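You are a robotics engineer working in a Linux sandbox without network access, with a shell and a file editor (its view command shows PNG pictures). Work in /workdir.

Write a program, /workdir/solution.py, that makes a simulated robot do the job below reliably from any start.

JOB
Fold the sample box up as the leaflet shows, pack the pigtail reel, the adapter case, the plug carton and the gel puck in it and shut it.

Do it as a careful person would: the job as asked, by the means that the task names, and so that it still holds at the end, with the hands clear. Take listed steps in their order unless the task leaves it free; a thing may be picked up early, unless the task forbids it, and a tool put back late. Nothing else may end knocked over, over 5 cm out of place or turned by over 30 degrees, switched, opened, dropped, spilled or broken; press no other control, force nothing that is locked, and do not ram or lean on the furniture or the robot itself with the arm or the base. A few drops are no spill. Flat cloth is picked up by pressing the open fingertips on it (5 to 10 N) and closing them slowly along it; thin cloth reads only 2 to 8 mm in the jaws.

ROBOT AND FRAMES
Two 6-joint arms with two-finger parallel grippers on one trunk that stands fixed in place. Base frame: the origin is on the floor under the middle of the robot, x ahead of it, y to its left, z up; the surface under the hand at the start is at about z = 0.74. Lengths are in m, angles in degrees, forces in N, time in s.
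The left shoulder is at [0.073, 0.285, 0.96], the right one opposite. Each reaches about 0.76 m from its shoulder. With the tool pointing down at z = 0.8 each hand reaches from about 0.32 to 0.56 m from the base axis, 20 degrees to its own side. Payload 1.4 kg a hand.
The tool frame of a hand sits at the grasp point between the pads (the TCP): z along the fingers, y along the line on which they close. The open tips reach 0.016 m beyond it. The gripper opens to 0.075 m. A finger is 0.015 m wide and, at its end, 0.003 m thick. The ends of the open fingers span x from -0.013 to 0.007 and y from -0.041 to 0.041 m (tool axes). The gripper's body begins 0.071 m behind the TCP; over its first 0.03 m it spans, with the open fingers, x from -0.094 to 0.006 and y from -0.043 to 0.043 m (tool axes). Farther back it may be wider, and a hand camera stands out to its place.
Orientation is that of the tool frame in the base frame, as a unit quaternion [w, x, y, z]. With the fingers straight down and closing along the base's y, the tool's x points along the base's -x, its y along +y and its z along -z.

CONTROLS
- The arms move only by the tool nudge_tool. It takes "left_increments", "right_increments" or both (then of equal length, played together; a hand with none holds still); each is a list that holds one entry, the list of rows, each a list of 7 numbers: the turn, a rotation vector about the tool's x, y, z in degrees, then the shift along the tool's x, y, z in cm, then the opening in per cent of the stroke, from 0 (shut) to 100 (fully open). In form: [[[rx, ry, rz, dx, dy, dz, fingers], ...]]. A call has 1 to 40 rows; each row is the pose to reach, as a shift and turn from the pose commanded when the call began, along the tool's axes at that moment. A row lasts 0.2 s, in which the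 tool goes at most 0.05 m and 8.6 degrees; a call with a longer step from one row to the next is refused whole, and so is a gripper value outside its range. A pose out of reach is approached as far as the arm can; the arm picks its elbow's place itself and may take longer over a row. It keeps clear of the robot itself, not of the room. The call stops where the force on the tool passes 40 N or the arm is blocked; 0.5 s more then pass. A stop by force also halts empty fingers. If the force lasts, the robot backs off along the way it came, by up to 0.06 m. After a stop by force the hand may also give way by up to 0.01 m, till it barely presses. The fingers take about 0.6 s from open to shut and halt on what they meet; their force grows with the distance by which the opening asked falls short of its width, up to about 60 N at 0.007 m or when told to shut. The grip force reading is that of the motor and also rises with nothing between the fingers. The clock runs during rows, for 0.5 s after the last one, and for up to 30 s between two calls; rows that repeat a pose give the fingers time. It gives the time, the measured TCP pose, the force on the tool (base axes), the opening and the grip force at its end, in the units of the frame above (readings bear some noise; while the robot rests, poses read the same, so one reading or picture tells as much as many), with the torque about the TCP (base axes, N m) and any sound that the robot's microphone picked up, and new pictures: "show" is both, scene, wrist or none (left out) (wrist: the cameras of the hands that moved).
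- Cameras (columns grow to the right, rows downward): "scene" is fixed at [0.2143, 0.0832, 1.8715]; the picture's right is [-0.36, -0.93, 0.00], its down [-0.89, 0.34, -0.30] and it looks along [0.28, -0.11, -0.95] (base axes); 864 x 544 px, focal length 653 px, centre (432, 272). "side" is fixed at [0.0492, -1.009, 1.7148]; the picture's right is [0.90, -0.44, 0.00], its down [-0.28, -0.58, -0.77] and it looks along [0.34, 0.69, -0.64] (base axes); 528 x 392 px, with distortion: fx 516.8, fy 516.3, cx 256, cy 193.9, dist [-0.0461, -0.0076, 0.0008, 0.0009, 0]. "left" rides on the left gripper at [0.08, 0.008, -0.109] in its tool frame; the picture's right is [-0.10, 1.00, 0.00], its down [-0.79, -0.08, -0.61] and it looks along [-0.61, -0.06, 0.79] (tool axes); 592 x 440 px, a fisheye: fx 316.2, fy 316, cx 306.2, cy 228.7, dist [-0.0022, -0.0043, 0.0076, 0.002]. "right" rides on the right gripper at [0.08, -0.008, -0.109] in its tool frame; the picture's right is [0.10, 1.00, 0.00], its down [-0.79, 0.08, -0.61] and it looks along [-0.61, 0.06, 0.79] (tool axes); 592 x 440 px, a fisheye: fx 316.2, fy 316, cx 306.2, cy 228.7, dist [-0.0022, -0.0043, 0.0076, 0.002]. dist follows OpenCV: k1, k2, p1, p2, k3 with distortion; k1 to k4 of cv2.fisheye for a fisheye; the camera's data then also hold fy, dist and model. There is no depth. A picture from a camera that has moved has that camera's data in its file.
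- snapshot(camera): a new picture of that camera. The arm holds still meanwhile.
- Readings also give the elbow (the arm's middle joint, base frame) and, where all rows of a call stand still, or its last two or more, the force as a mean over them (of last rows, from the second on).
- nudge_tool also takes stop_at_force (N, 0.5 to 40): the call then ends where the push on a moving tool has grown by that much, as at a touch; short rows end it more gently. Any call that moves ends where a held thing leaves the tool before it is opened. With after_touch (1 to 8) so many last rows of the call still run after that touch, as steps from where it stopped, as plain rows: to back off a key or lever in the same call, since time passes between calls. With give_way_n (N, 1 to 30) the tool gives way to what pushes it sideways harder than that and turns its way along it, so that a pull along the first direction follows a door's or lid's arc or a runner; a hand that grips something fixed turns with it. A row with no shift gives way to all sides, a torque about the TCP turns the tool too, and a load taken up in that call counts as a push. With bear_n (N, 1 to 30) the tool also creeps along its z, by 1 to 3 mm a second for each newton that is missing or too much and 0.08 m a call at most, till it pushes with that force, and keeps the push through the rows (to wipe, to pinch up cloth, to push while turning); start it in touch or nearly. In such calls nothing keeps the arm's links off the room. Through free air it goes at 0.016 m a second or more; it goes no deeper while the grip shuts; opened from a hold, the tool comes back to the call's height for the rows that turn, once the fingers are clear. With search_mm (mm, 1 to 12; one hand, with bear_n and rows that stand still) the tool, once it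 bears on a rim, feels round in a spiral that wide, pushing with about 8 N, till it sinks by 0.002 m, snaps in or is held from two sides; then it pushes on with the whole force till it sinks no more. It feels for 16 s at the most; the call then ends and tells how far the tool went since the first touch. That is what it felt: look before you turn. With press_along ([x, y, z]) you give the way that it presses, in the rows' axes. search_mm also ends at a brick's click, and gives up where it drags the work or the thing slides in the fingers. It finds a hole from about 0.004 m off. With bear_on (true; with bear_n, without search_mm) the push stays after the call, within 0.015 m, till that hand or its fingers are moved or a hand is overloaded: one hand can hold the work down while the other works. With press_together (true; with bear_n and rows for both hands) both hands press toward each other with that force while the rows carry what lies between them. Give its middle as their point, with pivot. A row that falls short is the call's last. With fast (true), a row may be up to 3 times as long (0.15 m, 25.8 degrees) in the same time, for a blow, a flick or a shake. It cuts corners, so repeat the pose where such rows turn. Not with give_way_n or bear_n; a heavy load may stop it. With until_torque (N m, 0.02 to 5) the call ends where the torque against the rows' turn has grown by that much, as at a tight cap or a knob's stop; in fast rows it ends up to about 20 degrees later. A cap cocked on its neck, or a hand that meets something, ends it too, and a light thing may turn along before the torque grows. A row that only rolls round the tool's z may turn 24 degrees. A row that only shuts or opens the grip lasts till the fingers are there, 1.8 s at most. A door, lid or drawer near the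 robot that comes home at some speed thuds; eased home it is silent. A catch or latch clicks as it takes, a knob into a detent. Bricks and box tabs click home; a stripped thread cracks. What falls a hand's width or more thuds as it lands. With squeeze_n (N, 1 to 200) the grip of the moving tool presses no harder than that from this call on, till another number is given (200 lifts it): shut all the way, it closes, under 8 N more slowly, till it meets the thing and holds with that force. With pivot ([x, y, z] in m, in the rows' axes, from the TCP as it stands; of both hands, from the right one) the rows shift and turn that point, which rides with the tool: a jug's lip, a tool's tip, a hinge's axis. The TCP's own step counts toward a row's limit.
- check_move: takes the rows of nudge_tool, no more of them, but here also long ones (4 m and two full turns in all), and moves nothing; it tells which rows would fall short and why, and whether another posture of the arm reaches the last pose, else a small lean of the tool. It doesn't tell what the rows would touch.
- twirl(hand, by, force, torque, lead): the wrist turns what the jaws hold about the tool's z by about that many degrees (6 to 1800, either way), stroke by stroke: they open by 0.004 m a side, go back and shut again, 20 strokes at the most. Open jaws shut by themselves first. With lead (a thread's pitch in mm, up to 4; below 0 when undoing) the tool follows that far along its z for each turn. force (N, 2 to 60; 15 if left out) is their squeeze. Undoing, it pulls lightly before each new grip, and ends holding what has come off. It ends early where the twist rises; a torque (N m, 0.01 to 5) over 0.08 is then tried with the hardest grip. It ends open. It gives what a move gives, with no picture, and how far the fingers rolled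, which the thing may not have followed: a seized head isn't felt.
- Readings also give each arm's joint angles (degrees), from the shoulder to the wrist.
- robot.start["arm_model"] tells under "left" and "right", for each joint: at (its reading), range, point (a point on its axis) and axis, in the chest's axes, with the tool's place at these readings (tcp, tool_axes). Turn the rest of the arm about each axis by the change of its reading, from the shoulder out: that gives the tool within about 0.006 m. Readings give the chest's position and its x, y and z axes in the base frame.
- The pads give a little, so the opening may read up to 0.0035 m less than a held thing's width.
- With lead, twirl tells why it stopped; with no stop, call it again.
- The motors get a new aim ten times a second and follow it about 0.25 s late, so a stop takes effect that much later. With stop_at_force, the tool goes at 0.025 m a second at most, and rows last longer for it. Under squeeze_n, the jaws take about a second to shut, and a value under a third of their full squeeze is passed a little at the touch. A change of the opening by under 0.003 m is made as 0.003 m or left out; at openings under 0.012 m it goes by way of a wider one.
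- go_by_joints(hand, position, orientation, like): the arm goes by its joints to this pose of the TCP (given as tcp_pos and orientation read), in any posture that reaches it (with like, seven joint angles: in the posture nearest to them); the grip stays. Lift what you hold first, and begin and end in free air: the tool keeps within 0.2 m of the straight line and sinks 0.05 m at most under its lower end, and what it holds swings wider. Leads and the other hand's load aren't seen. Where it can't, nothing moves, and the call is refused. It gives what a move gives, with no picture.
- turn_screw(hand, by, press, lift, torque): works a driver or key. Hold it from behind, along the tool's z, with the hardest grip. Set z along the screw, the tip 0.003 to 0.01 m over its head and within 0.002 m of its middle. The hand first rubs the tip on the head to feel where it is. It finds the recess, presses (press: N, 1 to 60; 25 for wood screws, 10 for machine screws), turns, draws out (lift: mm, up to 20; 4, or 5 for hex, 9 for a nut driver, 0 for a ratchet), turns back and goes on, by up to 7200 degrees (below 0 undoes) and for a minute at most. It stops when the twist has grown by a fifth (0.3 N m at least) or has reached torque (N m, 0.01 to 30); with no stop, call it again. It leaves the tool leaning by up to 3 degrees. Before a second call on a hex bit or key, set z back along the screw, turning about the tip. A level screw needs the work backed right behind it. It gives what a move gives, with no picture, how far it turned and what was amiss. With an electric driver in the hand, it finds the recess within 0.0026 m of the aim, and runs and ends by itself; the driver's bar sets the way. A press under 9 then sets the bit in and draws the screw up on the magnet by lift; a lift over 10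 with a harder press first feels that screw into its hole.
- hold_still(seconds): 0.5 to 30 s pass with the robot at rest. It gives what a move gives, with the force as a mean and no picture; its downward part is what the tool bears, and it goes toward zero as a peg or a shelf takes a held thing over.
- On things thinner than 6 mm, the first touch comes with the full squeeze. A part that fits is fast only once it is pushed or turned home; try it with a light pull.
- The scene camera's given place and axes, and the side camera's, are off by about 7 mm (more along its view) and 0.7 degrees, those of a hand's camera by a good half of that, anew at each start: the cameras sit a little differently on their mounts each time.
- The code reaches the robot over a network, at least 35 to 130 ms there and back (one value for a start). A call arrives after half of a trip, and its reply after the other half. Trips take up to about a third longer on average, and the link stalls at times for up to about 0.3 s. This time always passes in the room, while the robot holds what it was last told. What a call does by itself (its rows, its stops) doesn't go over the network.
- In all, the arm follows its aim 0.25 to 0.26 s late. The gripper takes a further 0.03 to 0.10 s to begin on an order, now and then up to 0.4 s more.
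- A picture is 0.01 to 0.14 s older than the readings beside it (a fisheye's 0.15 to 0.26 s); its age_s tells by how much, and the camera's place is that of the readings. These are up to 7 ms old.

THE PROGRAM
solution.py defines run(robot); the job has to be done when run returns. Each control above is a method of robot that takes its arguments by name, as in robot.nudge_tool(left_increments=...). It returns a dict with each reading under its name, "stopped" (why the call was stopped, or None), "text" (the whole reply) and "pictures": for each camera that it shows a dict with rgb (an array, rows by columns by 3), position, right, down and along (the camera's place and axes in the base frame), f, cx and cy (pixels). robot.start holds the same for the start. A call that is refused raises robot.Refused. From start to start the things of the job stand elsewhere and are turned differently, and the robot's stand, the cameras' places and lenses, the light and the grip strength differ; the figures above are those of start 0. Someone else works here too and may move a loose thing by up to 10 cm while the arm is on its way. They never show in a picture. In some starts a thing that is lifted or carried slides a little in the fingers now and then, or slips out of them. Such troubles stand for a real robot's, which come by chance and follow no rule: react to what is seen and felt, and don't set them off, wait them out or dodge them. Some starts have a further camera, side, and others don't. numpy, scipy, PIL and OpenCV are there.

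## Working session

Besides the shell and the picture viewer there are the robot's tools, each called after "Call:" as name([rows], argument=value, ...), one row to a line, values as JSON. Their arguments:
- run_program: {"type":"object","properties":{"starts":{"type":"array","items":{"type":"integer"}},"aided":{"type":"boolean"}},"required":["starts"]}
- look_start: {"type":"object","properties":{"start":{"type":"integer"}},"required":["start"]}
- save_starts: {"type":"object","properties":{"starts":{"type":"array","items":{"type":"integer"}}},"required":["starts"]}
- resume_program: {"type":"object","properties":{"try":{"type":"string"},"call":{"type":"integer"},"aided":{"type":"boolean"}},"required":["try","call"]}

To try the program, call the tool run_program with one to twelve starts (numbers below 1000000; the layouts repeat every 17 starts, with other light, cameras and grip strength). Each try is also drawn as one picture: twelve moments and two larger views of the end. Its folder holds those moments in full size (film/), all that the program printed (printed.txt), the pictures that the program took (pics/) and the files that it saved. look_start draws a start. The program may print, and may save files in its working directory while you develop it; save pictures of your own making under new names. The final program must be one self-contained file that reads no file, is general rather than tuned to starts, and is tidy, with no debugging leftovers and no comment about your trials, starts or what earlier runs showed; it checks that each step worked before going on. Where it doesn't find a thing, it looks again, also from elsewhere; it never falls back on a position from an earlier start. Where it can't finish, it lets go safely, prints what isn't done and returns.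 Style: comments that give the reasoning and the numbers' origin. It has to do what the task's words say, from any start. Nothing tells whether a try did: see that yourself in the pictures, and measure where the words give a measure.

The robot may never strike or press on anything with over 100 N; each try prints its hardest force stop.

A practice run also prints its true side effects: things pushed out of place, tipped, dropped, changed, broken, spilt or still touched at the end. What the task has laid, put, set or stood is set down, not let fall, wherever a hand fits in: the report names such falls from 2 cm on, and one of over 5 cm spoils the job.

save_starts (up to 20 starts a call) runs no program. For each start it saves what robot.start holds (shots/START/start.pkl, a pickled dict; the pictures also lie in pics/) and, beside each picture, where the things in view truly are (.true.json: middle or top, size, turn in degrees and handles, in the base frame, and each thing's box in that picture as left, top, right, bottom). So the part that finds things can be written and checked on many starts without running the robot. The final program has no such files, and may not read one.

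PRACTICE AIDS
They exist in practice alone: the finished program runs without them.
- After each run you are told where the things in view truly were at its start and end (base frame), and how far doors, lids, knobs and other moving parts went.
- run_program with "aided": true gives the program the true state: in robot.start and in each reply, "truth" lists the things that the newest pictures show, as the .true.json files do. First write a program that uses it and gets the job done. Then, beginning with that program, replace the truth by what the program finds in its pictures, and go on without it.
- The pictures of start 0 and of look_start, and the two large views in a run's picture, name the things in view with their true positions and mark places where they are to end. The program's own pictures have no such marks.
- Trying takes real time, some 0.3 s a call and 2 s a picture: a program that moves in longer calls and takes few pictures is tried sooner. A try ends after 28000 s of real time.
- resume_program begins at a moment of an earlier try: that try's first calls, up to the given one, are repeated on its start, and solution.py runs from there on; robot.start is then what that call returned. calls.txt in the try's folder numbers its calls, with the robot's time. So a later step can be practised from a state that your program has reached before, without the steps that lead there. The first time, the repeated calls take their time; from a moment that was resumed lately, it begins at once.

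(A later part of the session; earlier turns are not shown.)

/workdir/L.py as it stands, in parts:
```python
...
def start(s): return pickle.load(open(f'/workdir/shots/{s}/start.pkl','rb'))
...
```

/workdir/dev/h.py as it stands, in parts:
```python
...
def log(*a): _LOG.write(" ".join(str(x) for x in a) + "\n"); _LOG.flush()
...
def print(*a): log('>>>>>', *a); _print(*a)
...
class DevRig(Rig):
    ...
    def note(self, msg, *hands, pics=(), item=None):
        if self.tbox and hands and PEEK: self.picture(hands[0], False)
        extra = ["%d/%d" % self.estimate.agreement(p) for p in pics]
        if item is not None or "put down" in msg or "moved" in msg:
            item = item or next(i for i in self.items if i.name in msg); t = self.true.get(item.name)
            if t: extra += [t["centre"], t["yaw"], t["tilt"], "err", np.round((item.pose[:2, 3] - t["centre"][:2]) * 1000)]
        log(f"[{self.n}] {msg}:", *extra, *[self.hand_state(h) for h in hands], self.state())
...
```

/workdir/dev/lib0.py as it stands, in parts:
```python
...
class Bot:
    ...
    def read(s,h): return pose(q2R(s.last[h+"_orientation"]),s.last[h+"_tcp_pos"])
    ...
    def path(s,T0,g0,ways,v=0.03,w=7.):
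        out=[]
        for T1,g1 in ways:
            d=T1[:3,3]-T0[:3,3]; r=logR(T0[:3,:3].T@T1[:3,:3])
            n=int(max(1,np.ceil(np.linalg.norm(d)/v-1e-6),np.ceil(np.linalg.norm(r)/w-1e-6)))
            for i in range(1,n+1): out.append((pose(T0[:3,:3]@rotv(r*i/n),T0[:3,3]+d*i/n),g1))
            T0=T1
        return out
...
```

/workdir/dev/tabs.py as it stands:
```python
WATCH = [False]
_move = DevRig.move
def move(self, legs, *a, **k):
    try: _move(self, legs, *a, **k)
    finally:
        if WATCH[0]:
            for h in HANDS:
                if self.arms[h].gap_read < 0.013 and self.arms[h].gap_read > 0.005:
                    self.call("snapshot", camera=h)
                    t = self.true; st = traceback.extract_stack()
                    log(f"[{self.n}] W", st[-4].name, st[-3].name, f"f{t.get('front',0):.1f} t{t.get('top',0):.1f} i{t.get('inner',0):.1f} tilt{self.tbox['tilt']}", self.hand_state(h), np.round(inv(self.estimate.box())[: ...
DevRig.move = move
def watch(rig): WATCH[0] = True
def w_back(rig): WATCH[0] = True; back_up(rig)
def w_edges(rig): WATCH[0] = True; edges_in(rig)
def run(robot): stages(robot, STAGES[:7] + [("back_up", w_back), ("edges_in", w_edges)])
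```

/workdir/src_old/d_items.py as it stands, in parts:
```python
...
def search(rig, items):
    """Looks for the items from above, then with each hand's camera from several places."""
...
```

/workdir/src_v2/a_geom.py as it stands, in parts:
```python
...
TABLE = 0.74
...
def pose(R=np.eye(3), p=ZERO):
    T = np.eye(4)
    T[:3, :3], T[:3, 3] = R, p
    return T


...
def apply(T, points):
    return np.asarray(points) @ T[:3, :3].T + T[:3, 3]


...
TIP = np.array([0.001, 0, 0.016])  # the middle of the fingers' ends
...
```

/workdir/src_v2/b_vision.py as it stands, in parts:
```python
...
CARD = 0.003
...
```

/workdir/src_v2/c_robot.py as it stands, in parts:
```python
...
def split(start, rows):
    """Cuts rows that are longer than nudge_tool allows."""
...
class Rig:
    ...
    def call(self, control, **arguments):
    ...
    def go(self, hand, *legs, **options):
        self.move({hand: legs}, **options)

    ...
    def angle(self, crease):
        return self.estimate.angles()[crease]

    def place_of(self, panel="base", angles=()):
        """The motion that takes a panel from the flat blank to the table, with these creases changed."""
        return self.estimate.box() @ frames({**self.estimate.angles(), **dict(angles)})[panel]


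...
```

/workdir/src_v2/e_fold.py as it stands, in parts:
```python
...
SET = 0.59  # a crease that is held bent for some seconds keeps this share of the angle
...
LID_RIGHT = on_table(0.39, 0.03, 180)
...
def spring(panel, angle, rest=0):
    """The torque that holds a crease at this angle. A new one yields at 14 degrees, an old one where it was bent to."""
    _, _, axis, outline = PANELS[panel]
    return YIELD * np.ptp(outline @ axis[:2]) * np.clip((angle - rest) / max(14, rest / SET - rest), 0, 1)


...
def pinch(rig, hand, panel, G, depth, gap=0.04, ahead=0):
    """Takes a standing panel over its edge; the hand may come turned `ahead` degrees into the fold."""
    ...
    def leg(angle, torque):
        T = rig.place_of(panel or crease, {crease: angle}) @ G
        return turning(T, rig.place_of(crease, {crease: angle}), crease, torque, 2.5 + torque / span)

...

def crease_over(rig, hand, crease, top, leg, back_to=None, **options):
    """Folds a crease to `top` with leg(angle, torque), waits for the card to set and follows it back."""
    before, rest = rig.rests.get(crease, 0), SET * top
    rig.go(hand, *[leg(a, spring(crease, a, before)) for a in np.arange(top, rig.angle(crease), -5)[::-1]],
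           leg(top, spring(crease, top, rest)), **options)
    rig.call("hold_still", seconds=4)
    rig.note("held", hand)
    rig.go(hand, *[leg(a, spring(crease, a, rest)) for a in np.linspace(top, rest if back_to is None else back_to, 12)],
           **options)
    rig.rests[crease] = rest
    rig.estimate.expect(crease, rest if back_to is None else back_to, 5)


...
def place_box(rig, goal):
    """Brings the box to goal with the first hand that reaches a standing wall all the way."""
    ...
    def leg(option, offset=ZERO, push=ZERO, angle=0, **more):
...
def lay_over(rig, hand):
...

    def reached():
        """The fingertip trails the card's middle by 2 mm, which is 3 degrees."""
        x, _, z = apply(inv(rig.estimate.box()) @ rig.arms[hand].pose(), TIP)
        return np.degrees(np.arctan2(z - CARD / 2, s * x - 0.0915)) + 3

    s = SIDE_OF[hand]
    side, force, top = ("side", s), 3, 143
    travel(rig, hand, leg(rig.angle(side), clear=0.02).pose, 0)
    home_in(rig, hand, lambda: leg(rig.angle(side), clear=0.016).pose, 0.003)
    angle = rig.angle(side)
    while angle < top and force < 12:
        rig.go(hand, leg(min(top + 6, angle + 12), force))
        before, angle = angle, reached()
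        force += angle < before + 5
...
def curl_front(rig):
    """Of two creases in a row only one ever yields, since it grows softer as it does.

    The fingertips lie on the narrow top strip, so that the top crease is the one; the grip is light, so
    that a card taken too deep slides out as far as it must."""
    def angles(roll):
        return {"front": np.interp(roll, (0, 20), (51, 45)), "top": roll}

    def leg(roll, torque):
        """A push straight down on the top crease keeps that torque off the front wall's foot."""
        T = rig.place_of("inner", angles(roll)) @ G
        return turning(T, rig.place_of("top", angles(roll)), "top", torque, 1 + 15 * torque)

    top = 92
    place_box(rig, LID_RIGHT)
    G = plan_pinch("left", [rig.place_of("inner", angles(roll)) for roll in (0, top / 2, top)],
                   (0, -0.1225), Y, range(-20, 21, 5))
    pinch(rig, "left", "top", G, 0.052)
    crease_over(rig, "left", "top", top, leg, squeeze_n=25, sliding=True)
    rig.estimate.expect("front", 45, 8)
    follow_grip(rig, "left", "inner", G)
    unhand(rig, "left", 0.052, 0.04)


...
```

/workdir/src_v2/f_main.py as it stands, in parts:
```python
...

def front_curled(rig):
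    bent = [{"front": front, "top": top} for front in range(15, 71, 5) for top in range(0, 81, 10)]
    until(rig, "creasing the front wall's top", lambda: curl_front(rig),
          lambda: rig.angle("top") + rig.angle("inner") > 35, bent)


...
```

```bash
cd /workdir; cat > t30.py <<'P'
import re,glob,sys
for d in sorted(glob.glob('runs/0[89]*/log.txt')+glob.glob('runs/1*/log.txt')):
    if int(d[5:8])<int(sys.argv[1]): continue
    S={}; out=[]; stage=''
    for l in open(d):
        if l.startswith('=== mark'): stage=l.split()[2]; continue
        for k,v in re.findall(r'(\w+)=(-?\d+)/',l): S[k]=int(v)
        f=lambda: f"f{S.get('front',0)} t{S.get('top',0)} i{S.get('inner',0)}"
        tip=re.search(r'miss\[([^\]]*)\]\[([^\]]*)\] g([\d.]+)/(\d+) F\[([^\]]*)\]',l)
        if stage=='front_up' and '] pinched' in l: out.append('P '+' '.join(tip.group(1).split())+' '+f()[:3])
        if stage=='front_up' and '] held' in l: out.append(f"H {f()} m[{' '.join(tip.group(1).split())}] g{tip.group(3)}/{tip.group(4)} F[{' '.join(tip.group(5).split())}]")
        if stage=='front_up' and '] survey' in l: out.append('S '+f())
        if stage=='front_curled' and ('] roll 13' in l or '] squeezed' in l) and len(out)<6: out.append(f()[4:])
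        if stage=='front_curled' and '] dragged' in l: S['drag']=l.split()[2]
        if stage=='front_curled' and '] survey' in l and len(out)<8: out.append(S.get('drag','')+' '+f()[4:])
    print(d[5:-8],' | '.join(out))
P
python3 t30.py 80
```

```text
080_start10 P 0 -1 0 f51 | H f51 t80 i6 m[0 4 3] g2.5/28 F[1 0 6] | S f46 t45 i2 | t98 i24 | t71 i109 | -14: t81 i98
080_start11 P -1 0 1 f50 | H f50 t78 i6 m[1 5 5] g2.6/27 F[0 -1 6] | S f48 t44 i2 | t98 i21 | t70 i110 | -14: t81 i98
080_start12 P -3 -1 2 f49 | H f49 t83 i6 m[-1 2 4] g2.7/29 F[0 -1 5] | S f43 t47 i2 |  t47 i2 |  t47 i1 |  t47 i1 |  t47 i1
080_start5 P 0 -2 1 f51 | H f51 t80 i6 m[1 3 2] g2.6/28 F[0 0 6] | S f45 t45 i1 | t98 i24 | t71 i109 | -14: t81 i98
081_start13 P -2 0 2 f51 | H f37 t92 i7 m[-1 1 -2] g2.7/25 F[1 -2 4] | S f40 t53 i1 | t98 i21 | t69 i105 | -14: t80 i98
081_start14 P 0 -1 1 f51 | H f53 t77 i6 m[1 5 6] g2.6/28 F[1 0 6] | S f45 t43 i1 | t62 i40 | t75 i105 | -8: t79 i100
081_start15 P 0 0 -2 f50 | H f50 t87 i3 m[1 1 4] g2.7/26 F[1 -1 6] | S f43 t49 i2 | t98 i28 | t76 i104 | -8: t79 i100
081_start16 P -2 -2 2 f50 | H f40 t89 i8 m[-1 1 1] g2.5/25 F[1 -1 5] | S f40 t51 i1 | t98 i25 | t72 i109 | -14: t80 i99
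081_start29 P -5 -2 2 f49 | H f38 t91 i7 m[-4 0 0] g2.6/29 F[1 -2 4] | S f39 t52 i1 | t98 i22 | t68 i109 | -14: t82 i97
082_start15 
083_start15 
084_start15 
087_start115 P 0 -2 3 f50 | H f41 t88 i7 m[-1 1 2] g2.5/25 F[1 -2 4] | S f43 t50 i1 |  t50 i1 |  t67 i1 |  t67 i1 |  t58 i0 |  t59 i0
087_start116 P -1 0 0 f51 | H f49 t81 i6 m[0 3 4] g2.6/28 F[1 0 7] | S f45 t46 i2 | t98 i23 | t72 i108 | -14: t81 i98
087_start118 P -1 0 0 f48 | H f46 t86 i6 m[0 1 4] g2.6/25 F[0 -2 5] | S f42 t49 i2 | t86 i48 | t74 i107 | -14: t79 i100
088_start115 
089_start115 
090_start115 
091_start106 P -5 -1 2 f50 | H f39 t91 i7 m[-2 -1 1] g2.5/28 F[0 -2 4] | S f40 t52 i1 | t92 i23 | t69 i104 | -14: t81 i98
091_start123 P 0 -2 0 f49 | H f39 t91 i6 m[0 -1 0] g2.5/28 F[2 -2 5] | S f42 t52 i2 | t88 i18 | t69 i110 | -14: t81 i98
094_start210 P 1 1 -2 f50 | H f84 t54 i0 m[-4 9 13] g3.3/28 F[1 2 8] | S f51 t29 i0 | t42 i77 | t60 i120 | t60 i119 | -24: t36 i72 | -24: t37 i72
```

```bash
cd /workdir; python3 - <<'P'
p='src/e_fold.py'; s=open(p).read()
def rep(a,b):
    global s
    assert s.count(a)==1,a
    s=s.replace(a,b)
rep('''def crease_over(rig, hand, crease, top, leg, back_to=None, **options):
    """Folds a crease to `top` with leg(angle, torque), waits for the card to set and follows it back."""
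    before, rest = rig.rests.get(crease, 0), SET * top
    rig.go(hand, *[leg(a, spring(crease, a, before)) for a in np.arange(top, rig.angle(crease), -5)[::-1]],
           leg(top, spring(crease, top, rest)), **options)
    rig.call("hold_still", seconds=4)
    rig.note("held", hand)
''','''def crease_over(rig, hand, crease, top, leg, back_to=None, reached=None, **options):
    """Folds a crease to `top` with leg(angle, torque), waits for the card to set and follows it back.

    Where the crease needn't follow the hand all the way, reached() tells how far it has."""
    before = rig.rests.get(crease, 0)
    rig.go(hand, *[leg(a, spring(crease, a, before)) for a in np.arange(top, rig.angle(crease), -5)[::-1]],
           leg(top, spring(crease, top, SET * top)), **options)
    rig.call("hold_still", seconds=4)
    rest = SET * (reached() if reached else top)
    rig.note(f"held {rest / SET:.0f}", hand)
''')
rep('''    top = 92
    place_box(rig, LID_RIGHT)
    G = plan_pinch("left", [rig.place_of("inner", angles(roll)) for roll in (0, top / 2, top)],
                   (0, -0.1225), Y, range(-20, 21, 5))
    pinch(rig, "left", "top", G, 0.052)
    crease_over(rig, "left", "top", top, leg, squeeze_n=25, sliding=True)
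''','''    def reached():
        """If the card doesn't slide, the wall stands up instead, which lifts the fingertips: it is 45 mm high."""
        height = apply(rig.arms["left"].pose(), TIP)[2] - TABLE - CARD / 2
        return min(top, top + 45 - np.degrees(np.arcsin(min(1, height / 0.045))))

    top = 92
    place_box(rig, LID_RIGHT)
    # A second pinch may lie farther out on the strip, since the crease that has yielded before is the softer one.
    G = plan_pinch("left", [rig.place_of("inner", angles(roll)) for roll in (0, top / 2, top)],
                   (0, -0.1245 if "top" in rig.rests else -0.123), Y, range(-20, 21, 5))
    pinch(rig, "left", "top", G, 0.052)
    crease_over(rig, "left", "top", top, leg, reached=reached, squeeze_n=25, sliding=True)
''')
open(p,'w').write(s)
p='src/f_main.py'; s=open(p).read()
rep('''def front_curled(rig):
''','''def front_curled(rig):
    """A top crease that was bent by less than 75 degrees stays too steep for the tabs to reach their slots."""
''')
rep('''          lambda: rig.angle("top") + rig.angle("inner") > 35, bent)''','''          lambda: rig.angle("top") + rig.angle("inner") > 35 and rig.rests.get("top", 0) > SET * 75, bent)''')
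open(p,'w').write(s)
P
cat >> dev/tabs.py <<'P'
# a first pinch that is too deep, to exercise the repeat
_plan = plan_pinch
def plan_pinch(hand, places, point, *a):
    if point[1] == -0.123 and os.path.exists("/workdir/deep.txt"): point = (0, -0.123 + float(open("/workdir/deep.txt").read()))
    return _plan(hand, places, point, *a)
P
echo 0.003 > deep.txt; ./mk tabs
```

```text
(no output)
```

Call:
run_program(starts=[210,205,206,208], aided=true)

```text
start 210: the program ran to its end; ended at 849 s after 654 calls; force stops 0; side effects: none; picture: runs/095_start210/film.png
truly, at the start (base frame, m): sample box middle [0.4, 0.058, 0.741], turned -121.0 degrees; pigtail reel middle [0.659, 0.159, 0.75], turned -14.0 degrees; sample box inside top [0.401, 0.057, 0.743], turned -121.0 degrees; adapter case middle [0.545, -0.333, 0.75], turned -127.0 degrees; plug carton middle [0.336, 0.41, 0.749], turned 129.0 degrees; gel puck middle [0.447, -0.267, 0.749], turned 93.0 degrees; sample box wall top middle [0.293, 0.122, 0.741], turned to -0.0 degrees (shut 90.0, open 0.0); sample box front wall middle [0.315, 0.109, 0.741], turned to -0.0 degrees (shut 90.0, open 0.0); sample box inner wall middle [0.271, 0.136, 0.741], turned to -0.0 degrees (shut 90.0, open 0.0); sample box left front ear middle [0.372, 0.208, 0.741], turned to -0.0 degrees (shut 90.0, open 0.0); sample box right front ear middle [0.253, 0.013, 0.741], turned to -0.0 degrees (shut 90.0, open 0.0); sample box left side middle [0.459, 0.155, 0.741], turned to 0.0 degrees (shut 90.0, open 0.0); sample box right side middle [0.34, -0.04, 0.741], turned to 0.0 degrees (shut 90.0, open 0.0); sample box back wall middle [0.485, 0.006, 0.741], turned to -0.0 degrees (shut 90.0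, open 0.0); sample box left back ear middle [0.543, 0.104, 0.741], turned to 0.0 degrees (shut 90.0, open 0.0); sample box right back ear middle [0.425, -0.091, 0.741], turned to 0.0 degrees (shut 90.0, open 0.0)
truly, at the end (base frame, m): sample box middle [0.406, 0.027, 0.741], turned -130.0 degrees; pigtail reel middle [0.461, 0.43, 0.75], turned 30.0 degrees; sample box inside top [0.408, 0.026, 0.743], turned -130.0 degrees; adapter case middle [0.356, -0.426, 0.75], turned 180.0 degrees; plug carton middle [0.363, 0.43, 0.749], turned 178.0 degrees; gel puck middle [0.456, -0.426, 0.749], turned 116.0 degrees; sample box right lid wing middle [0.481, -0.15, 0.818], turned to 87.2 degrees (shut 90.0, open 0.0); sample box left front ear middle [0.39, 0.122, 0.765], turned to 89.6 degrees (shut 90.0, open 0.0); sample box wall top middle [0.35, 0.074, 0.787], turned to 80.2 degrees (shut 90.0, open 0.0); sample box front wall middle [0.347, 0.076, 0.764], turned to 89.4 degrees (shut 90.0, open 0.0); sample box inner wall middle [0.353, 0.071, 0.766], turned to 98.7 degrees (shut 90.0, open 0.0); sample box left side middle [0.465, 0.097, 0.764], turned to 88.7 degrees (shut 90.0, open 0.0); sample box right back ear middle [0.423, -0.074, 0.764], turned to 82.6 degrees (shut 90.0, open 0.0); sample box right side middle [0.348, -0.044, 0.764], turned to 88.7 degrees (shut 90.0, open 0.0); sample box lid flap middle [0.59, -0.126, 0.856], turned to 57.8 degrees (shut 90.0, open 0.0); sample box right front ear middle [0.309, 0.025, 0.765], turned to 89.6 degrees (shut 90.0, open 0.0)
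truly, parts that move: sample box wall top turns from 90 (shut) to 0 (open) degrees: -0 at the start, -0.4 to 98.5 on the way, 80.2 at the end; sample box front wall turns from 90 (shut) to 0 (open) degrees: -0 at the start, -0 to 92.2 on the way, 89.4 at the end; sample box inner wall turns from 90 (shut) to 0 (open) degrees: -0 at the start, -0 to 109.2 on the way, 98.7 at the end; sample box left front ear turns from 90 (shut) to 0 (open) degrees: -0 at the start, -19.5 to 140.2 on the way, 89.6 at the end; sample box right front ear turns from 90 (shut) to 0 (open) degrees: -0 at the start, -15.5 to 140.4 on the way, 89.6 at the end; sample box left side turns from 90 (shut) to 0 (open) degrees: 0 at the start, 0 to 143.1 on the way, 88.7 at the end; sample box right side turns from 90 (shut) to 0 (open) degrees: 0 at the start, 0 to 141.7 on the way, 88.7 at the end; sample box back wall turns from 90 (shut) to 0 (open) degrees: -0 at the start, -4.6 to 82.5 on the way, 31.3 at the end
While clearing the table: stopped in row 2 (left hand): the held thing left the tool; the commanded pose is now the measured one.

start 205: the program ran to its end; ended at 813 s after 633 calls; force stops 0; side effects: none; picture: runs/095_start205/film.png
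truly, at the start (base frame, m): sample box middle [0.436, -0.007, 0.741], turned -73.0 degrees; pigtail reel middle [0.51, 0.22, 0.75], turned 156.0 degrees; sample box inside top [0.438, -0.007, 0.743], turned -73.0 degrees; adapter case middle [0.564, -0.189, 0.75], turned -126.0 degrees; plug carton middle [0.364, 0.269, 0.749], turned -146.0 degrees; gel puck middle [0.501, -0.315, 0.749], turned -162.0 degrees; sample box left side middle [0.404, 0.102, 0.741], turned to 0.0 degrees (shut 90.0, open 0.0); sample box left front ear middle [0.306, 0.073, 0.741], turned to -0.0 degrees (shut 90.0, open 0.0); sample box left back ear middle [0.498, 0.13, 0.741], turned to 0.0 degrees (shut 90.0, open 0.0); sample box front wall middle [0.341, -0.036, 0.741], turned to -0.0 degrees (shut 90.0, open 0.0); sample box wall top middle [0.317, -0.043, 0.741], turned to -0.0 degrees (shut 90.0, open 0.0); sample box back wall middle [0.531, 0.021, 0.741], turned to -0.0 degrees (shut 90.0, open 0.0); sample box inner wall middle [0.292, -0.051, 0.741], turned to 0.0 degrees (shut 90.0, open 0.0); sample box left lid wing middle [0.594, 0.149, 0.741], turned to 0.0 degrees (shut 90.0, open 0.0); sample box lid middle [0.621, 0.048, 0.741], turned to 0.0 degrees (shut 90.0, open 0.0); sample box right side middle [0.469, -0.117, 0.741], turned to 0.0 degrees (shut 90.0, open 0.0)
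truly, at the end (base frame, m): sample box middle [0.395, 0.021, 0.741], turned -129.0 degrees; pigtail reel middle [0.455, 0.431, 0.75], turned -114.0 degrees; sample box inside top [0.396, 0.02, 0.743], turned -129.0 degrees; adapter case middle [0.433, -0.424, 0.75], turned 180.0 degrees; plug carton middle [0.35, 0.431, 0.749], turned 179.0 degrees; gel puck middle [0.348, -0.425, 0.749], turned 105.0 degrees; sample box right lid wing middle [0.475, -0.157, 0.813], turned to 86.3 degrees (shut 90.0, open 0.0); sample box left front ear middle [0.378, 0.116, 0.765], turned to 89.6 degrees (shut 90.0, open 0.0); sample box wall top middle [0.338, 0.067, 0.787], turned to 79.1 degrees (shut 90.0, open 0.0); sample box right back ear middle [0.413, -0.08, 0.765], turned to 81.8 degrees (shut 90.0, open 0.0); sample box front wall middle [0.336, 0.069, 0.764], turned to 89.5 degrees (shut 90.0, open 0.0); sample box inner wall middle [0.341, 0.065, 0.766], turned to 99.8 degrees (shut 90.0, open 0.0); sample box right side middle [0.337, -0.051, 0.764], turned to 88.6 degrees (shut 90.0, open 0.0); sample box left side middle [0.453, 0.092, 0.764], turned to 88.7 degrees (shut 90.0, open 0.0); sample box lid flap middle [0.585, -0.133, 0.848], turned to 56.3 degrees (shut 90.0, open 0.0); sample box lid middle [0.534, -0.092, 0.797], turned to -1.1 degrees (shut 90.0, open 0.0)
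truly, parts that move: sample box left side turns from 90 (shut) to 0 (open) degrees: 0 at the start, 0 to 144.5 on the way, 88.7 at the end; sample box left front ear turns from 90 (shut) to 0 (open) degrees: -0 at the start, -23.1 to 141.2 on the way, 89.6 at the end; sample box left back ear turns from 90 (shut) to 0 (open) degrees: 0 at the start, -25.3 to 141.9 on the way, 82 at the end; sample box front wall turns from 90 (shut) to 0 (open) degrees: -0 at the start, -0 to 91.6 on the way, 89.5 at the end; sample box wall top turns from 90 (shut) to 0 (open) degrees: -0 at the start, -1.2 to 97.9 on the way, 79.1 at the end; sample box back wall turns from 90 (shut) to 0 (open) degrees: -0 at the start, -5.4 to 82.4 on the way, 29 at the end; sample box inner wall turns from 90 (shut) to 0 (open) degrees: 0 at the start, -0.4 to 110.1 on the way, 99.8 at the end; sample box left lid wing turns from 90 (shut) to 0 (open) degrees: 0 at the start, -0.5 to 149.6 on the way, 86.8 at the end

start 206: the program ran to its end; ended at 817 s after 632 calls; force stops 0; side effects: none; picture: runs/095_start206/film.png
truly, at the start (base frame, m): sample box middle [0.425, -0.085, 0.741], turned -99.0 degrees; pigtail reel middle [0.402, 0.245, 0.75], turned -93.0 degrees; sample box inside top [0.427, -0.086, 0.743], turned -99.0 degrees; adapter case middle [0.569, -0.292, 0.75], turned 21.0 degrees; plug carton middle [0.317, 0.146, 0.749], turned -150.0 degrees; gel puck middle [0.415, -0.313, 0.749], turned 147.0 degrees; sample box right side middle [0.407, -0.198, 0.741], turned to 0.0 degrees (shut 90.0, open 0.0); sample box right front ear middle [0.306, -0.181, 0.741], turned to -0.0 degrees (shut 90.0, open 0.0); sample box right back ear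 middle [0.504, -0.214, 0.741], turned to 0.0 degrees (shut 90.0, open 0.0); sample box front wall middle [0.327, -0.069, 0.741], turned to -0.0 degrees (shut 90.0, open 0.0); sample box wall top middle [0.302, -0.065, 0.741], turned to -0.0 degrees (shut 90.0, open 0.0); sample box inner wall middle [0.277, -0.061, 0.741], turned to 0.0 degrees (shut 90.0, open 0.0); sample box back wall middle [0.523, -0.102, 0.741], turned to -0.0 degrees (shut 90.0, open 0.0); sample box left front ear middle [0.344, 0.044, 0.741], turned to -0.0 degrees (shut 90.0, open 0.0); sample box right lid wing middle [0.602, -0.22, 0.741], turned to 0.0 degrees (shut 90.0, open 0.0); sample box left side middle [0.444, 0.027, 0.741], turned to 0.0 degrees (shut 90.0, open 0.0)
truly, at the end (base frame, m): sample box middle [0.412, 0.008, 0.741], turned -130.0 degrees; pigtail reel middle [0.361, 0.434, 0.75], turned -21.0 degrees; sample box inside top [0.413, 0.007, 0.743], turned -130.0 degrees; adapter case middle [0.433, -0.421, 0.75], turned 0.0 degrees; plug carton middle [0.465, 0.435, 0.749], turned 180.0 degrees; gel puck middle [0.351, -0.425, 0.749], turned 67.0 degrees; sample box right lid wing middle [0.482, -0.167, 0.823], turned to 86.6 degrees (shut 90.0, open 0.0); sample box left front ear middle [0.397, 0.104, 0.765], turned to 89.6 degrees (shut 90.0, open 0.0); sample box wall top middle [0.356, 0.055, 0.787], turned to 78.9 degrees (shut 90.0, open 0.0); sample box front wall middle [0.354, 0.058, 0.764], turned to 89.5 degrees (shut 90.0, open 0.0); sample box inner wall middle [0.359, 0.053, 0.766], turned to 100.1 degrees (shut 90.0, open 0.0); sample box left side middle [0.472, 0.078, 0.764], turned to 88.7 degrees (shut 90.0, open 0.0); sample box right back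 ear middle [0.427, -0.092, 0.764], turned to 83.3 degrees (shut 90.0, open 0.0); sample box right side middle [0.352, -0.062, 0.764], turned to 88.7 degrees (shut 90.0, open 0.0); sample box lid flap middle [0.589, -0.143, 0.865], turned to 57.2 degrees (shut 90.0, open 0.0); sample box right front ear middle [0.315, 0.007, 0.765], turned to 89.6 degrees (shut 90.0, open 0.0)
truly, parts that move: sample box right side turns from 90 (shut) to 0 (open) degrees: 0 at the start, 0 to 142.3 on the way, 88.7 at the end; sample box right front ear turns from 90 (shut) to 0 (open) degrees: -0 at the start, -17.3 to 141.1 on the way, 89.6 at the end; sample box right back ear turns from 90 (shut) to 0 (open) degrees: 0 at the start, -18.7 to 141.1 on the way, 83.3 at the end; sample box front wall turns from 90 (shut) to 0 (open) degrees: -0 at the start, -0 to 92.1 on the way, 89.5 at the end; sample box wall top turns from 90 (shut) to 0 (open) degrees: -0 at the start, -0 to 98.3 on the way, 78.9 at the end; sample box inner wall turns from 90 (shut) to 0 (open) degrees: 0 at the start, 0 to 109.1 on the way, 100.1 at the end; sample box back wall turns from 90 (shut) to 0 (open) degrees: -0 at the start, -4.4 to 83.6 on the way, 34.3 at the end; sample box left front ear turns from 90 (shut) to 0 (open) degrees: -0 at the start, -18.1 to 141.5 on the way, 89.6 at the end

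start 208: the program ran to its end; ended at 917 s after 721 calls; force stops 0; side effects: none; picture: runs/095_start208/film.png
truly, at the start (base frame, m): sample box middle [0.464, -0.121, 0.741], turned 71.0 degrees; pigtail reel middle [0.425, 0.242, 0.75], turned -17.0 degrees; sample box inside top [0.462, -0.12, 0.743], turned 71.0 degrees; adapter case middle [0.39, -0.46, 0.75], turned 81.0 degrees; plug carton middle [0.351, 0.105, 0.749], turned -21.0 degrees; gel puck middle [0.233, -0.296, 0.749], turned -26.0 degrees; sample box left back ear middle [0.334, -0.197, 0.741], turned to 0.0 degrees (shut 90.0, open 0.0); sample box left side middle [0.427, -0.229, 0.741], turned to 0.0 degrees (shut 90.0, open 0.0); sample box left lid wing middle [0.244, -0.156, 0.741], turned to 0.0 degrees (shut 90.0, open 0.0); sample box back wall middle [0.37, -0.089, 0.741], turned to -0.0 degrees (shut 90.0, open 0.0); sample box lid middle [0.281, -0.059, 0.741], turned to 0.0 degrees (shut 90.0, open 0.0); sample box left front ear middle [0.523, -0.261, 0.741], turned to -0.0 degrees (shut 90.0, open 0.0); sample box lid flap middle [0.196, -0.03, 0.741], turned to 0.0 degrees (shut 90.0, open 0.0); sample box front wall middle [0.558, -0.152, 0.741], turned to -0.0 degrees (shut 90.0, open 0.0); sample box right back ear middle [0.407, 0.019, 0.741], turned to 0.0 degrees (shut 90.0, open 0.0); sample box right lid wing middle [0.311, 0.041, 0.741], turned to 0.0 degrees (shut 90.0, open 0.0)
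truly, at the end (base frame, m): sample box middle [0.399, 0.027, 0.741], turned -127.0 degrees; pigtail reel middle [0.345, 0.422, 0.75], turned 3.0 degrees; sample box inside top [0.4, 0.026, 0.743], turned -127.0 degrees; adapter case middle [0.39, -0.46, 0.75], turned 81.0 degrees; plug carton middle [0.452, 0.419, 0.749], turned 0.0 degrees; gel puck middle [0.314, -0.433, 0.749], turned -108.0 degrees; sample box right lid wing middle [0.483, -0.148, 0.813], turned to 87.1 degrees (shut 90.0, open 0.0); sample box left front ear middle [0.379, 0.122, 0.765], turned to 89.6 degrees (shut 90.0, open 0.0); sample box wall top middle [0.34, 0.072, 0.787], turned to 82.2 degrees (shut 90.0, open 0.0); sample box front wall middle [0.338, 0.074, 0.764], turned to 89.4 degrees (shut 90.0, open 0.0); sample box inner wall middle [0.343, 0.07, 0.765], turned to 96.8 degrees (shut 90.0, open 0.0); sample box right back ear middle [0.419, -0.072, 0.764], turned to 81.9 degrees (shut 90.0, open 0.0); sample box left side middle [0.455, 0.1, 0.764], turned to 88.8 degrees (shut 90.0, open 0.0); sample box right side middle [0.343, -0.046, 0.764], turned to 88.8 degrees (shut 90.0, open 0.0); sample box lid flap middle [0.592, -0.121, 0.848], turned to 57.7 degrees (shut 90.0, open 0.0); sample box lid middle [0.541, -0.082, 0.796], turned to -0.8 degrees (shut 90.0, open 0.0)
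truly, parts that move: sample box left back ear turns from 90 (shut) to 0 (open) degrees: 0 at the start, -27 to 141.2 on the way, 81.9 at the end; sample box left side turns from 90 (shut) to 0 (open) degrees: 0 at the start, 0 to 145.1 on the way, 88.8 at the end; sample box left lid wing turns from 90 (shut) to 0 (open) degrees: 0 at the start, 0 to 151 on the way, 87.6 at the end; sample box back wall turns from 90 (shut) to 0 (open) degrees: -0 at the start, -6.2 to 80.8 on the way, 28.5 at the end; sample box lid turns from 90 (shut) to 0 (open) degrees: 0 at the start, -1.9 to 2.3 on the way, -0.8 at the end; sample box left front ear turns from 90 (shut) to 0 (open) degrees: -0 at the start, -24.8 to 141.8 on the way, 89.6 at the end; sample box lid flap turns from 90 (shut) to 0 (open) degrees: 0 at the start, 0 to 101.5 on the way, 57.7 at the end; sample box front wall turns from 90 (shut) to 0 (open) degrees: -0 at the start, -0 to 92.5 on the way, 89.4 at the end
```

```bash
cd /workdir; sed -i "s/'\] held' in l: out.append(f\"H /'] held' in l: out.append(f\"H{l.split()[2]} /" t30.py; python3 t30.py 95; cat > wl <<'P'
#!/bin/bash
for d in "$@"; do echo "## $d"; grep "\] W \|click" runs/$d/log.txt | sed -E 's/ tip\[[^]]*\]//; s/\[ +/[/g; s/  +/ /g; s/ f89\.[0-9]//' | tail -${N:-16}| cut -c1-130; done
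P
chmod +x wl; N=14 ./wl 095_start210 095_start205 095_start206
```

```text
095_start205 P -1 0 0 f50 | H86: f48 t83 i6 m[1 3 4] g2.5/28 F[2 -1 6] | S f44 t47 i1 | t94 i35 | t73 i107 | -14: t80 i99
095_start206 P -3 0 1 f51 | H88: f45 t87 i5 m[-1 3 4] g2.6/25 F[0 -1 6] | S f41 t49 i2 | t98 i25 | t71 i109 | -14: t81 i98
095_start208 P -2 1 -1 f50 | H53: f91 t46 i0 m[-6 10 14] g3.4/28 F[0 2 9] | S f50 t24 i0 | P -6 0 2 f50 | H85: f42 t85 i9 m[-4 2 2] g2.7/28 F[0 -2 3] | S f41 t49 i1 | -8: t79 i100
095_start210 P -3 -1 0 f50 | H91: f42 t91 i4 m[-1 1 2] g2.6/27 F[1 0 5] | S f40 t52 i2 | t98 i24 | t71 i109 | -14: t81 i98
## 095_start210
[608] W fold_wing crease_over t80.5 i99.9 tilt16 l miss[0 5 1][1 0 -1] g8.9/55 F[2 1 2] [-0.13 0.13 -0.07]
[610] W fold_wing unhand t80.5 i99.9 tilt16 l miss[0 5 1][1 0 -1] g8.9/55 F[1 1 4] [-0.04 0.04 -0.1 ]
[612] W fold_lid_edges offer t80.5 i99.9 tilt0 l miss[-2 1 2][1 1 -1] g8.9/55 F[-3 0 4] [0.17 -0.41 0.07]
[616] W pinch travel t80.5 i99.9 tilt0 l miss[-1 1 3][1 0 0] g8.9/55 F[-2 1 3] [0.03 -0.33 -0.05]
[620] W pinch home_in t80.5 i99.9 tilt0 l miss[-1 1 2][1 0 0] g8.9/55 F[-2 1 3] [0.03 -0.32 -0.06]
[624] W pinch home_in t80.5 i99.9 tilt0 l miss[-1 0 2][1 0 0] g8.9/55 F[-2 1 3] [-0. -0.26 -0.06]
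[628] W fold_flap pinch t80.5 i99.9 tilt0 l miss[0 0 2][1 0 0] g8.9/55 F[-2 0 3] [0.02 -0.29 0. ]
[630] W pinch shut_on_card t80.5 i99.9 tilt0 l miss[0 0 2][1 0 0] g8.9/55 F[-2 0 2] [0.03 -0.19 -0.07]
[633] W fold_flap crease_over t80.4 i100.0 tilt0 l miss[0 1 2][1 0 1] g8.9/55 F[-2 1 2] [0.05 -0.11 -0.04]
[637] W fold_flap crease_over t80.4 i100.0 tilt0 l miss[1 2 2][1 0 1] g8.9/55 F[-1 1 2] [-0.04 -0.19 -0.05]
[639] W fold_flap unhand t80.4 i100.0 tilt0 l miss[1 2 2][1 0 1] g8.9/55 F[-1 2 2] [0. -0.1 0.04]
[641] W park travel t80.4 i100.0 tilt0 l miss[1 1 2][1 0 1] g8.9/55 F[-1 1 2] [0.07 0.08 -0.01]
[643] W fold_lid_edges offer t80.4 i100.0 tilt0 l miss[1 1 3][1 0 1] g8.9/55 F[-1 1 3] [0.08 -0.17 0.08]
[647] W fold_lid_edges bring t80.4 i100.0 tilt0 l miss[2 -5 3][-1 0 -1] g8.9/55 F[-1 -2 7] [0. -0.14 -0.26]
## 095_start205
[587] W fold_wing crease_over t79.5 i101.0 tilt16 l miss[2 5 -1][1 -1 -1] g8.7/54 F[2 2 5] [-0.11 0.05 -0.07]
[589] W fold_wing unhand t79.5 i101.0 tilt16 l miss[2 5 -1][1 0 0] g8.7/54 F[2 2 4] [-0.02 0.03 -0.11]
[591] W fold_lid_edges offer t79.5 i101.0 tilt0 l miss[-6 1 1][1 0 -1] g8.7/53 F[-2 -1 4] [0.11 -0.32 0.02]
[595] W pinch travel t79.5 i101.0 tilt0 l miss[-4 3 1][0 1 0] g8.7/54 F[-2 0 3] [0.02 -0.24 -0.07]
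[599] W pinch home_in t79.5 i101.0 tilt0 l miss[-4 3 1][0 1 0] g8.7/54 F[-3 2 1] [0.03 -0.2 -0.02]
[603] W pinch home_in t79.5 i101.0 tilt0 l miss[-4 3 1][0 1 0] g8.7/54 F[-2 0 2] [0.05 -0.2 0.02]
[607] W fold_flap pinch t79.5 i101.0 tilt0 l miss[-4 3 1][0 0 0] g8.7/54 F[-2 0 2] [0.03 -0.16 -0.02]
[609] W pinch shut_on_card t79.5 i101.0 tilt0 l miss[-3 3 1][0 0 0] g8.7/53 F[-2 1 2] [0.04 -0.1 0.01]
[612] W fold_flap crease_over t79.4 i101.1 tilt0 l miss[-3 4 1][1 0 1] g8.7/54 F[-2 1 1] [0.06 -0.21 0. ]
[616] W fold_flap crease_over t79.4 i101.1 tilt0 l miss[-2 4 1][0 0 1] g8.7/54 F[0 1 1] [0.07 -0.01 -0.11]
[618] W fold_flap unhand t79.4 i101.1 tilt0 l miss[-2 4 1][0 0 1] g8.7/54 F[-2 0 1] [0.05 -0.03 0.05]
[620] W park travel t79.4 i101.1 tilt0 l miss[-2 4 1][0 0 1] g8.7/54 F[0 1 1] [0.05 0.07 -0. ]
[622] W fold_lid_edges offer t79.4 i101.1 tilt0 l miss[-2 4 1][1 0 1] g8.7/54 F[-1 2 1] [0.06 -0.24 0.12]
[626] W fold_lid_edges bring t79.3 i101.1 tilt2 l miss[2 -1 2][0 0 0] g8.7/54 F[1 0 4] [-0.26 0.1 0.04]
## 095_start206
[586] W fold_wing crease_over t79.2 i101.2 tilt15 l miss[0 3 -1][1 0 -1] g8.6/57 F[2 1 2] [-0.06 0.01 -0.02]
[588] W fold_wing unhand t79.2 i101.2 tilt15 l miss[-1 3 -1][1 0 0] g8.6/57 F[3 1 3] [-0.04 0.03 -0.08]
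[590] W fold_lid_edges offer f90.0 t79.3 i101.2 tilt0 l miss[-5 1 2][1 1 -1] g8.6/57 F[-2 0 1] [0.1 0.07 -0.13]
[594] W pinch travel f90.1 t79.3 i101.2 tilt0 l miss[-3 3 2][1 0 0] g8.6/57 F[-1 1 2] [0.06 -0.06 -0.08]
[598] W pinch home_in f90.1 t79.3 i101.2 tilt0 l miss[-3 3 2][1 0 0] g8.6/56 F[-1 1 1] [0.09 -0.02 -0.09]
[602] W pinch home_in f90.1 t79.3 i101.2 tilt0 l miss[-3 3 2][1 0 0] g8.6/57 F[-2 0 1] [0.05 -0.21 -0.06]
[606] W fold_flap pinch f90.1 t79.3 i101.2 tilt0 l miss[-3 2 2][1 0 0] g8.6/57 F[-2 1 1] [0.07 -0.01 -0.09]
[608] W pinch shut_on_card f90.1 t79.3 i101.2 tilt0 l miss[-3 2 2][1 0 0] g8.6/57 F[-1 0 1] [0.11 -0.13 -0.03]
[611] W fold_flap crease_over f90.0 t79.3 i101.2 tilt0 l miss[-2 4 2][1 0 1] g8.6/57 F[-1 1 0] [0.1 -0.19 -0.14]
[615] W fold_flap crease_over f90.0 t79.3 i101.2 tilt0 l miss[-2 4 2][1 0 1] g8.6/57 F[-2 0 0] [0.06 -0.29 0.1 ]
[617] W fold_flap unhand f90.0 t79.3 i101.2 tilt0 l miss[-2 4 2][1 0 1] g8.6/58 F[-1 0 -1] [0.07 -0.08 0.04]
[619] W park travel f90.0 t79.3 i101.2 tilt0 l miss[-1 4 2][1 0 1] g8.6/57 F[-1 0 0] [0.07 -0.06 0.06]
[621] W fold_lid_edges offer f90.0 t79.3 i101.2 tilt0 l miss[-2 3 2][1 0 1] g8.6/56 F[-1 2 1] [0.16 -0.14 0.12]
[625] W fold_lid_edges bring f90.1 t79.1 i101.4 tilt0 l miss[-4 2 3][1 1 0] g8.6/57 F[0 0 4] [-0.18 0.18 -0.02]
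```

```bash
cd /workdir; rm deep.txt; cat > solution.py <<'P'
def run(robot):
    print(robot.start["text"][:1500])
    r = robot.snapshot(camera="left")
    print([(t["name"][11:], t["now"]) for t in r["truth"] if "now" in t], [(t["centre"], t["tilt"]) for t in r["truth"] if t["name"] == "sample box"])
P
```

```text
(no output)
```

Call:
resume_program(try="093_start210", call=493, aided=true)

```text
start 210: the program ran to its end; ended at 766 s after 1 calls; force stops 0; side effects: wb box front is still touched; wb box inner is still touched; picture: runs/096_start210/film.png
truly, at the start (base frame, m): sample box middle [0.4, 0.058, 0.741], turned -121.0 degrees; pigtail reel middle [0.659, 0.159, 0.75], turned -14.0 degrees; sample box inside top [0.401, 0.057, 0.743], turned -121.0 degrees; adapter case middle [0.545, -0.333, 0.75], turned -127.0 degrees; plug carton middle [0.336, 0.41, 0.749], turned 129.0 degrees; gel puck middle [0.447, -0.267, 0.749], turned 93.0 degrees; sample box wall top middle [0.293, 0.122, 0.741], turned to -0.0 degrees (shut 90.0, open 0.0); sample box front wall middle [0.315, 0.109, 0.741], turned to -0.0 degrees (shut 90.0, open 0.0); sample box inner wall middle [0.271, 0.136, 0.741], turned to -0.0 degrees (shut 90.0, open 0.0); sample box left front ear middle [0.372, 0.208, 0.741], turned to -0.0 degrees (shut 90.0, open 0.0); sample box right front ear middle [0.253, 0.013, 0.741], turned to -0.0 degrees (shut 90.0, open 0.0); sample box left side middle [0.459, 0.155, 0.741], turned to 0.0 degrees (shut 90.0, open 0.0); sample box right side middle [0.34, -0.04, 0.741], turned to 0.0 degrees (shut 90.0, open 0.0); sample box back wall middle [0.485, 0.006, 0.741], turned to -0.0 degrees (shut 90.0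, open 0.0); sample box left back ear middle [0.543, 0.104, 0.741], turned to 0.0 degrees (shut 90.0, open 0.0); sample box right back ear middle [0.425, -0.091, 0.741], turned to 0.0 degrees (shut 90.0, open 0.0)
truly, at the end (base frame, m): sample box middle [0.431, 0.041, 0.743], turned -177.0 degrees; pigtail reel middle [0.478, 0.435, 0.75], turned 27.0 degrees; sample box inside top [0.431, 0.039, 0.744], turned -177.0 degrees; adapter case middle [0.359, -0.421, 0.75], turned 179.0 degrees; plug carton middle [0.361, 0.428, 0.749], turned 180.0 degrees; gel puck middle [0.457, -0.425, 0.749], turned 117.0 degrees; sample box wall top middle [0.427, 0.115, 0.788], turned to 69.2 degrees (shut 90.0, open 0.0); sample box inner wall middle [0.427, 0.111, 0.767], turned to 110.8 degrees (shut 90.0, open 0.0); sample box front wall middle [0.427, 0.118, 0.764], turned to 90.0 degrees (shut 90.0, open 0.0); sample box right front ear middle [0.364, 0.111, 0.765], turned to 89.6 degrees (shut 90.0, open 0.0); sample box left front ear middle [0.491, 0.117, 0.765], turned to 89.6 degrees (shut 90.0, open 0.0); sample box right side middle [0.338, 0.037, 0.765], turned to 88.3 degrees (shut 90.0, open 0.0); sample box left side middle [0.523, 0.045, 0.766], turned to 88.4 degrees (shut 90.0, open 0.0); sample box right back ear middle [0.367, -0.039, 0.767], turned to 82.1 degrees (shut 90.0, open 0.0); sample box left back ear middle [0.501, -0.032, 0.767], turned to 82.2 degrees (shut 90.0, open 0.0); sample box back wall middle [0.435, -0.055, 0.756], turned to 32.2 degrees (shut 90.0, open 0.0)
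truly, parts that move: sample box wall top turns from 90 (shut) to 0 (open) degrees: -0 at the start, -0 to 98.3 on the way, 69.2 at the end; sample box front wall turns from 90 (shut) to 0 (open) degrees: -0 at the start, -0 to 92.1 on the way, 90 at the end; sample box inner wall turns from 90 (shut) to 0 (open) degrees: -0 at the start, -0 to 111.2 on the way, 110.8 at the end; sample box left front ear turns from 90 (shut) to 0 (open) degrees: -0 at the start, -19.1 to 140.4 on the way, 89.6 at the end; sample box right front ear turns from 90 (shut) to 0 (open) degrees: -0 at the start, -14.5 to 140.4 on the way, 89.6 at the end; sample box left side turns from 90 (shut) to 0 (open) degrees: 0 at the start, 0 to 143 on the way, 88.4 at the end; sample box right side turns from 90 (shut) to 0 (open) degrees: 0 at the start, 0 to 141.4 on the way, 88.3 at the end; sample box back wall turns from 90 (shut) to 0 (open) degrees: -0 at the start, -3.9 to 82.2 on the way, 32.2 at the end
time: 766.0
left_tcp_pos: [0.4245, 0.1126, 0.7799]
left_orientation: [0.077, -0.037, 0.996, -0.02]
left_contact_force: [3.0, -0.4, 3.7]
left_wrist_torque: [0.05, 0.31, -0.03]
left_finger_gap: 0.0085
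left_finger_force: 54.9
left_joint angles: [25.1, 41.8, 0.0, 93.7, 35.6, 92.1, 29.1]
left_elbow: [0.238, 0.217, 1.1569]
right_tcp_pos: [0.2985, -0.1107, 1.0219]
right_orientation: [0.093, -0.526, 0.844, 0.049]
right_contact_force: [-0.7, -0.4, -0.3]
right_wrist_torque: [-0.02, -0.02, -0.03]
right_finger_gap: 0.03
right_finger_force: 0.1
right_joint angles: [39.6, 6.1, 0.0, 87.6, 75.0, 85.9, -24.0]
right_elbow: [0.097, -0.269, 1.222]
left joints allow a turn about the tool's z of: [150.0, -90.0]
chest position: [0.0, 0.0, 0.9601]
chest axes: [[1.0, 0.0, 0.0], [0.0, 1.0, 0.0], [0.0, 0.0, 1.0]]
[('wall top', 69.2), ('inner wall', 110.8), ('front wall', 90.0), ('right front ear', 89.6), ('left front ear', 89.6), ('right side', 88.3), ('left side', 88.4), ('right back ear', 82.1), ('left back ear', 82.2), ('back wall', 32.2)] [([0.43, 0.041, 0.743], 1)]
```

```bash
cd /workdir; cat > solution.py <<'P'
def run(robot):
    print([l for l in robot.start["text"].split("\n") if "force" in l or "torque" in l or "heard" in l or "stop" in l])
    r = robot.snapshot(camera="left")
    print([(t["name"][11:], t["now"]) for t in r["truth"] if "now" in t], [(t["centre"], t["tilt"]) for t in r["truth"] if t["name"] == "sample box"])
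P
```

```text
(no output)
```

Call:
resume_program(try="093_start210", call=490, aided=true)

```text
start 210: the program ran to its end; ended at 758 s after 1 calls; force stops 0; side effects: wb box front is still touched; wb box inner is still touched; wb box right dust is still touched; picture: runs/097_start210/film.png
truly, at the start (base frame, m): sample box middle [0.4, 0.058, 0.741], turned -121.0 degrees; pigtail reel middle [0.659, 0.159, 0.75], turned -14.0 degrees; sample box inside top [0.401, 0.057, 0.743], turned -121.0 degrees; adapter case middle [0.545, -0.333, 0.75], turned -127.0 degrees; plug carton middle [0.336, 0.41, 0.749], turned 129.0 degrees; gel puck middle [0.447, -0.267, 0.749], turned 93.0 degrees; sample box wall top middle [0.293, 0.122, 0.741], turned to -0.0 degrees (shut 90.0, open 0.0); sample box front wall middle [0.315, 0.109, 0.741], turned to -0.0 degrees (shut 90.0, open 0.0); sample box inner wall middle [0.271, 0.136, 0.741], turned to -0.0 degrees (shut 90.0, open 0.0); sample box left front ear middle [0.372, 0.208, 0.741], turned to -0.0 degrees (shut 90.0, open 0.0); sample box right front ear middle [0.253, 0.013, 0.741], turned to -0.0 degrees (shut 90.0, open 0.0); sample box left side middle [0.459, 0.155, 0.741], turned to 0.0 degrees (shut 90.0, open 0.0); sample box right side middle [0.34, -0.04, 0.741], turned to 0.0 degrees (shut 90.0, open 0.0); sample box back wall middle [0.485, 0.006, 0.741], turned to -0.0 degrees (shut 90.0, open 0.0); sample box left back ear middle [0.543, 0.104, 0.741], turned to 0.0 degrees (shut 90.0, open 0.0); sample box right back ear middle [0.425, -0.091, 0.741], turned to 0.0 degrees (shut 90.0, open 0.0)
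truly, at the end (base frame, m): sample box middle [0.456, -0.009, 0.764], turned 151.0 degrees; pigtail reel middle [0.478, 0.435, 0.75], turned 27.0 degrees; sample box inside top [0.455, -0.01, 0.766], turned 151.0 degrees; adapter case middle [0.359, -0.421, 0.75], turned 179.0 degrees; plug carton middle [0.361, 0.428, 0.749], turned 180.0 degrees; gel puck middle [0.457, -0.425, 0.749], turned 117.0 degrees; sample box wall top middle [0.496, 0.064, 0.787], turned to 69.2 degrees (shut 90.0, open 0.0); sample box inner wall middle [0.492, 0.056, 0.767], turned to 110.9 degrees (shut 90.0, open 0.0); sample box front wall middle [0.494, 0.061, 0.763], turned to 90.0 degrees (shut 90.0, open 0.0); sample box right lid wing middle [0.322, -0.1, 0.883], turned to 148.9 degrees (shut 90.0, open 0.0); sample box right front ear middle [0.437, 0.089, 0.765], turned to 89.6 degrees (shut 90.0, open 0.0); sample box left front ear middle [0.549, 0.027, 0.765], turned to 89.6 degrees (shut 90.0, open 0.0); sample box lid flap middle [0.354, -0.191, 0.942], turned to 0.5 degrees (shut 90.0, open 0.0); sample box lid middle [0.383, -0.14, 0.875], turned to -0.6 degrees (shut 90.0, open 0.0); sample box right side middle [0.378, 0.042, 0.786], turned to 88.3 degrees (shut 90.0, open 0.0); sample box left side middle [0.539, -0.048, 0.786], turned to 88.4 degrees (shut 90.0, open 0.0)
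truly, parts that move: sample box wall top turns from 90 (shut) to 0 (open) degrees: -0 at the start, -0 to 98.3 on the way, 69.2 at the end; sample box front wall turns from 90 (shut) to 0 (open) degrees: -0 at the start, -0 to 92.1 on the way, 90 at the end; sample box inner wall turns from 90 (shut) to 0 (open) degrees: -0 at the start, -0 to 111.2 on the way, 110.9 at the end; sample box left front ear turns from 90 (shut) to 0 (open) degrees: -0 at the start, -19.1 to 140.4 on the way, 89.6 at the end; sample box right front ear turns from 90 (shut) to 0 (open) degrees: -0 at the start, -14.5 to 140.4 on the way, 89.6 at the end; sample box left side turns from 90 (shut) to 0 (open) degrees: 0 at the start, 0 to 143 on the way, 88.4 at the end; sample box right side turns from 90 (shut) to 0 (open) degrees: 0 at the start, 0 to 141.4 on the way, 88.3 at the end; sample box back wall turns from 90 (shut) to 0 (open) degrees: -0 at the start, -3.9 to 82.2 on the way, 34.4 at the end
['left_contact_force: [-0.3, 0.3, 5.4]', 'left_mean force: [-0.86, 0.16, 4.35]', 'left_wrist_torque: [0.27, 0.16, -0.34]', 'left_finger_force: 54.7', 'right_contact_force: [0.5, -0.8, 1.6]', 'right_mean force: [0.91, -0.9, 1.83]', 'right_wrist_torque: [0.0, -0.07, 0.11]', 'right_finger_force: 55.1']
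[('wall top', 69.2), ('inner wall', 110.9), ('front wall', 90.0), ('right lid wing', 148.9), ('right front ear', 89.6), ('left front ear', 89.6), ('lid flap', 0.5), ('lid', -0.6), ('right side', 88.3), ('left side', 88.4)] [([0.456, -0.009, 0.764], 17)]
```

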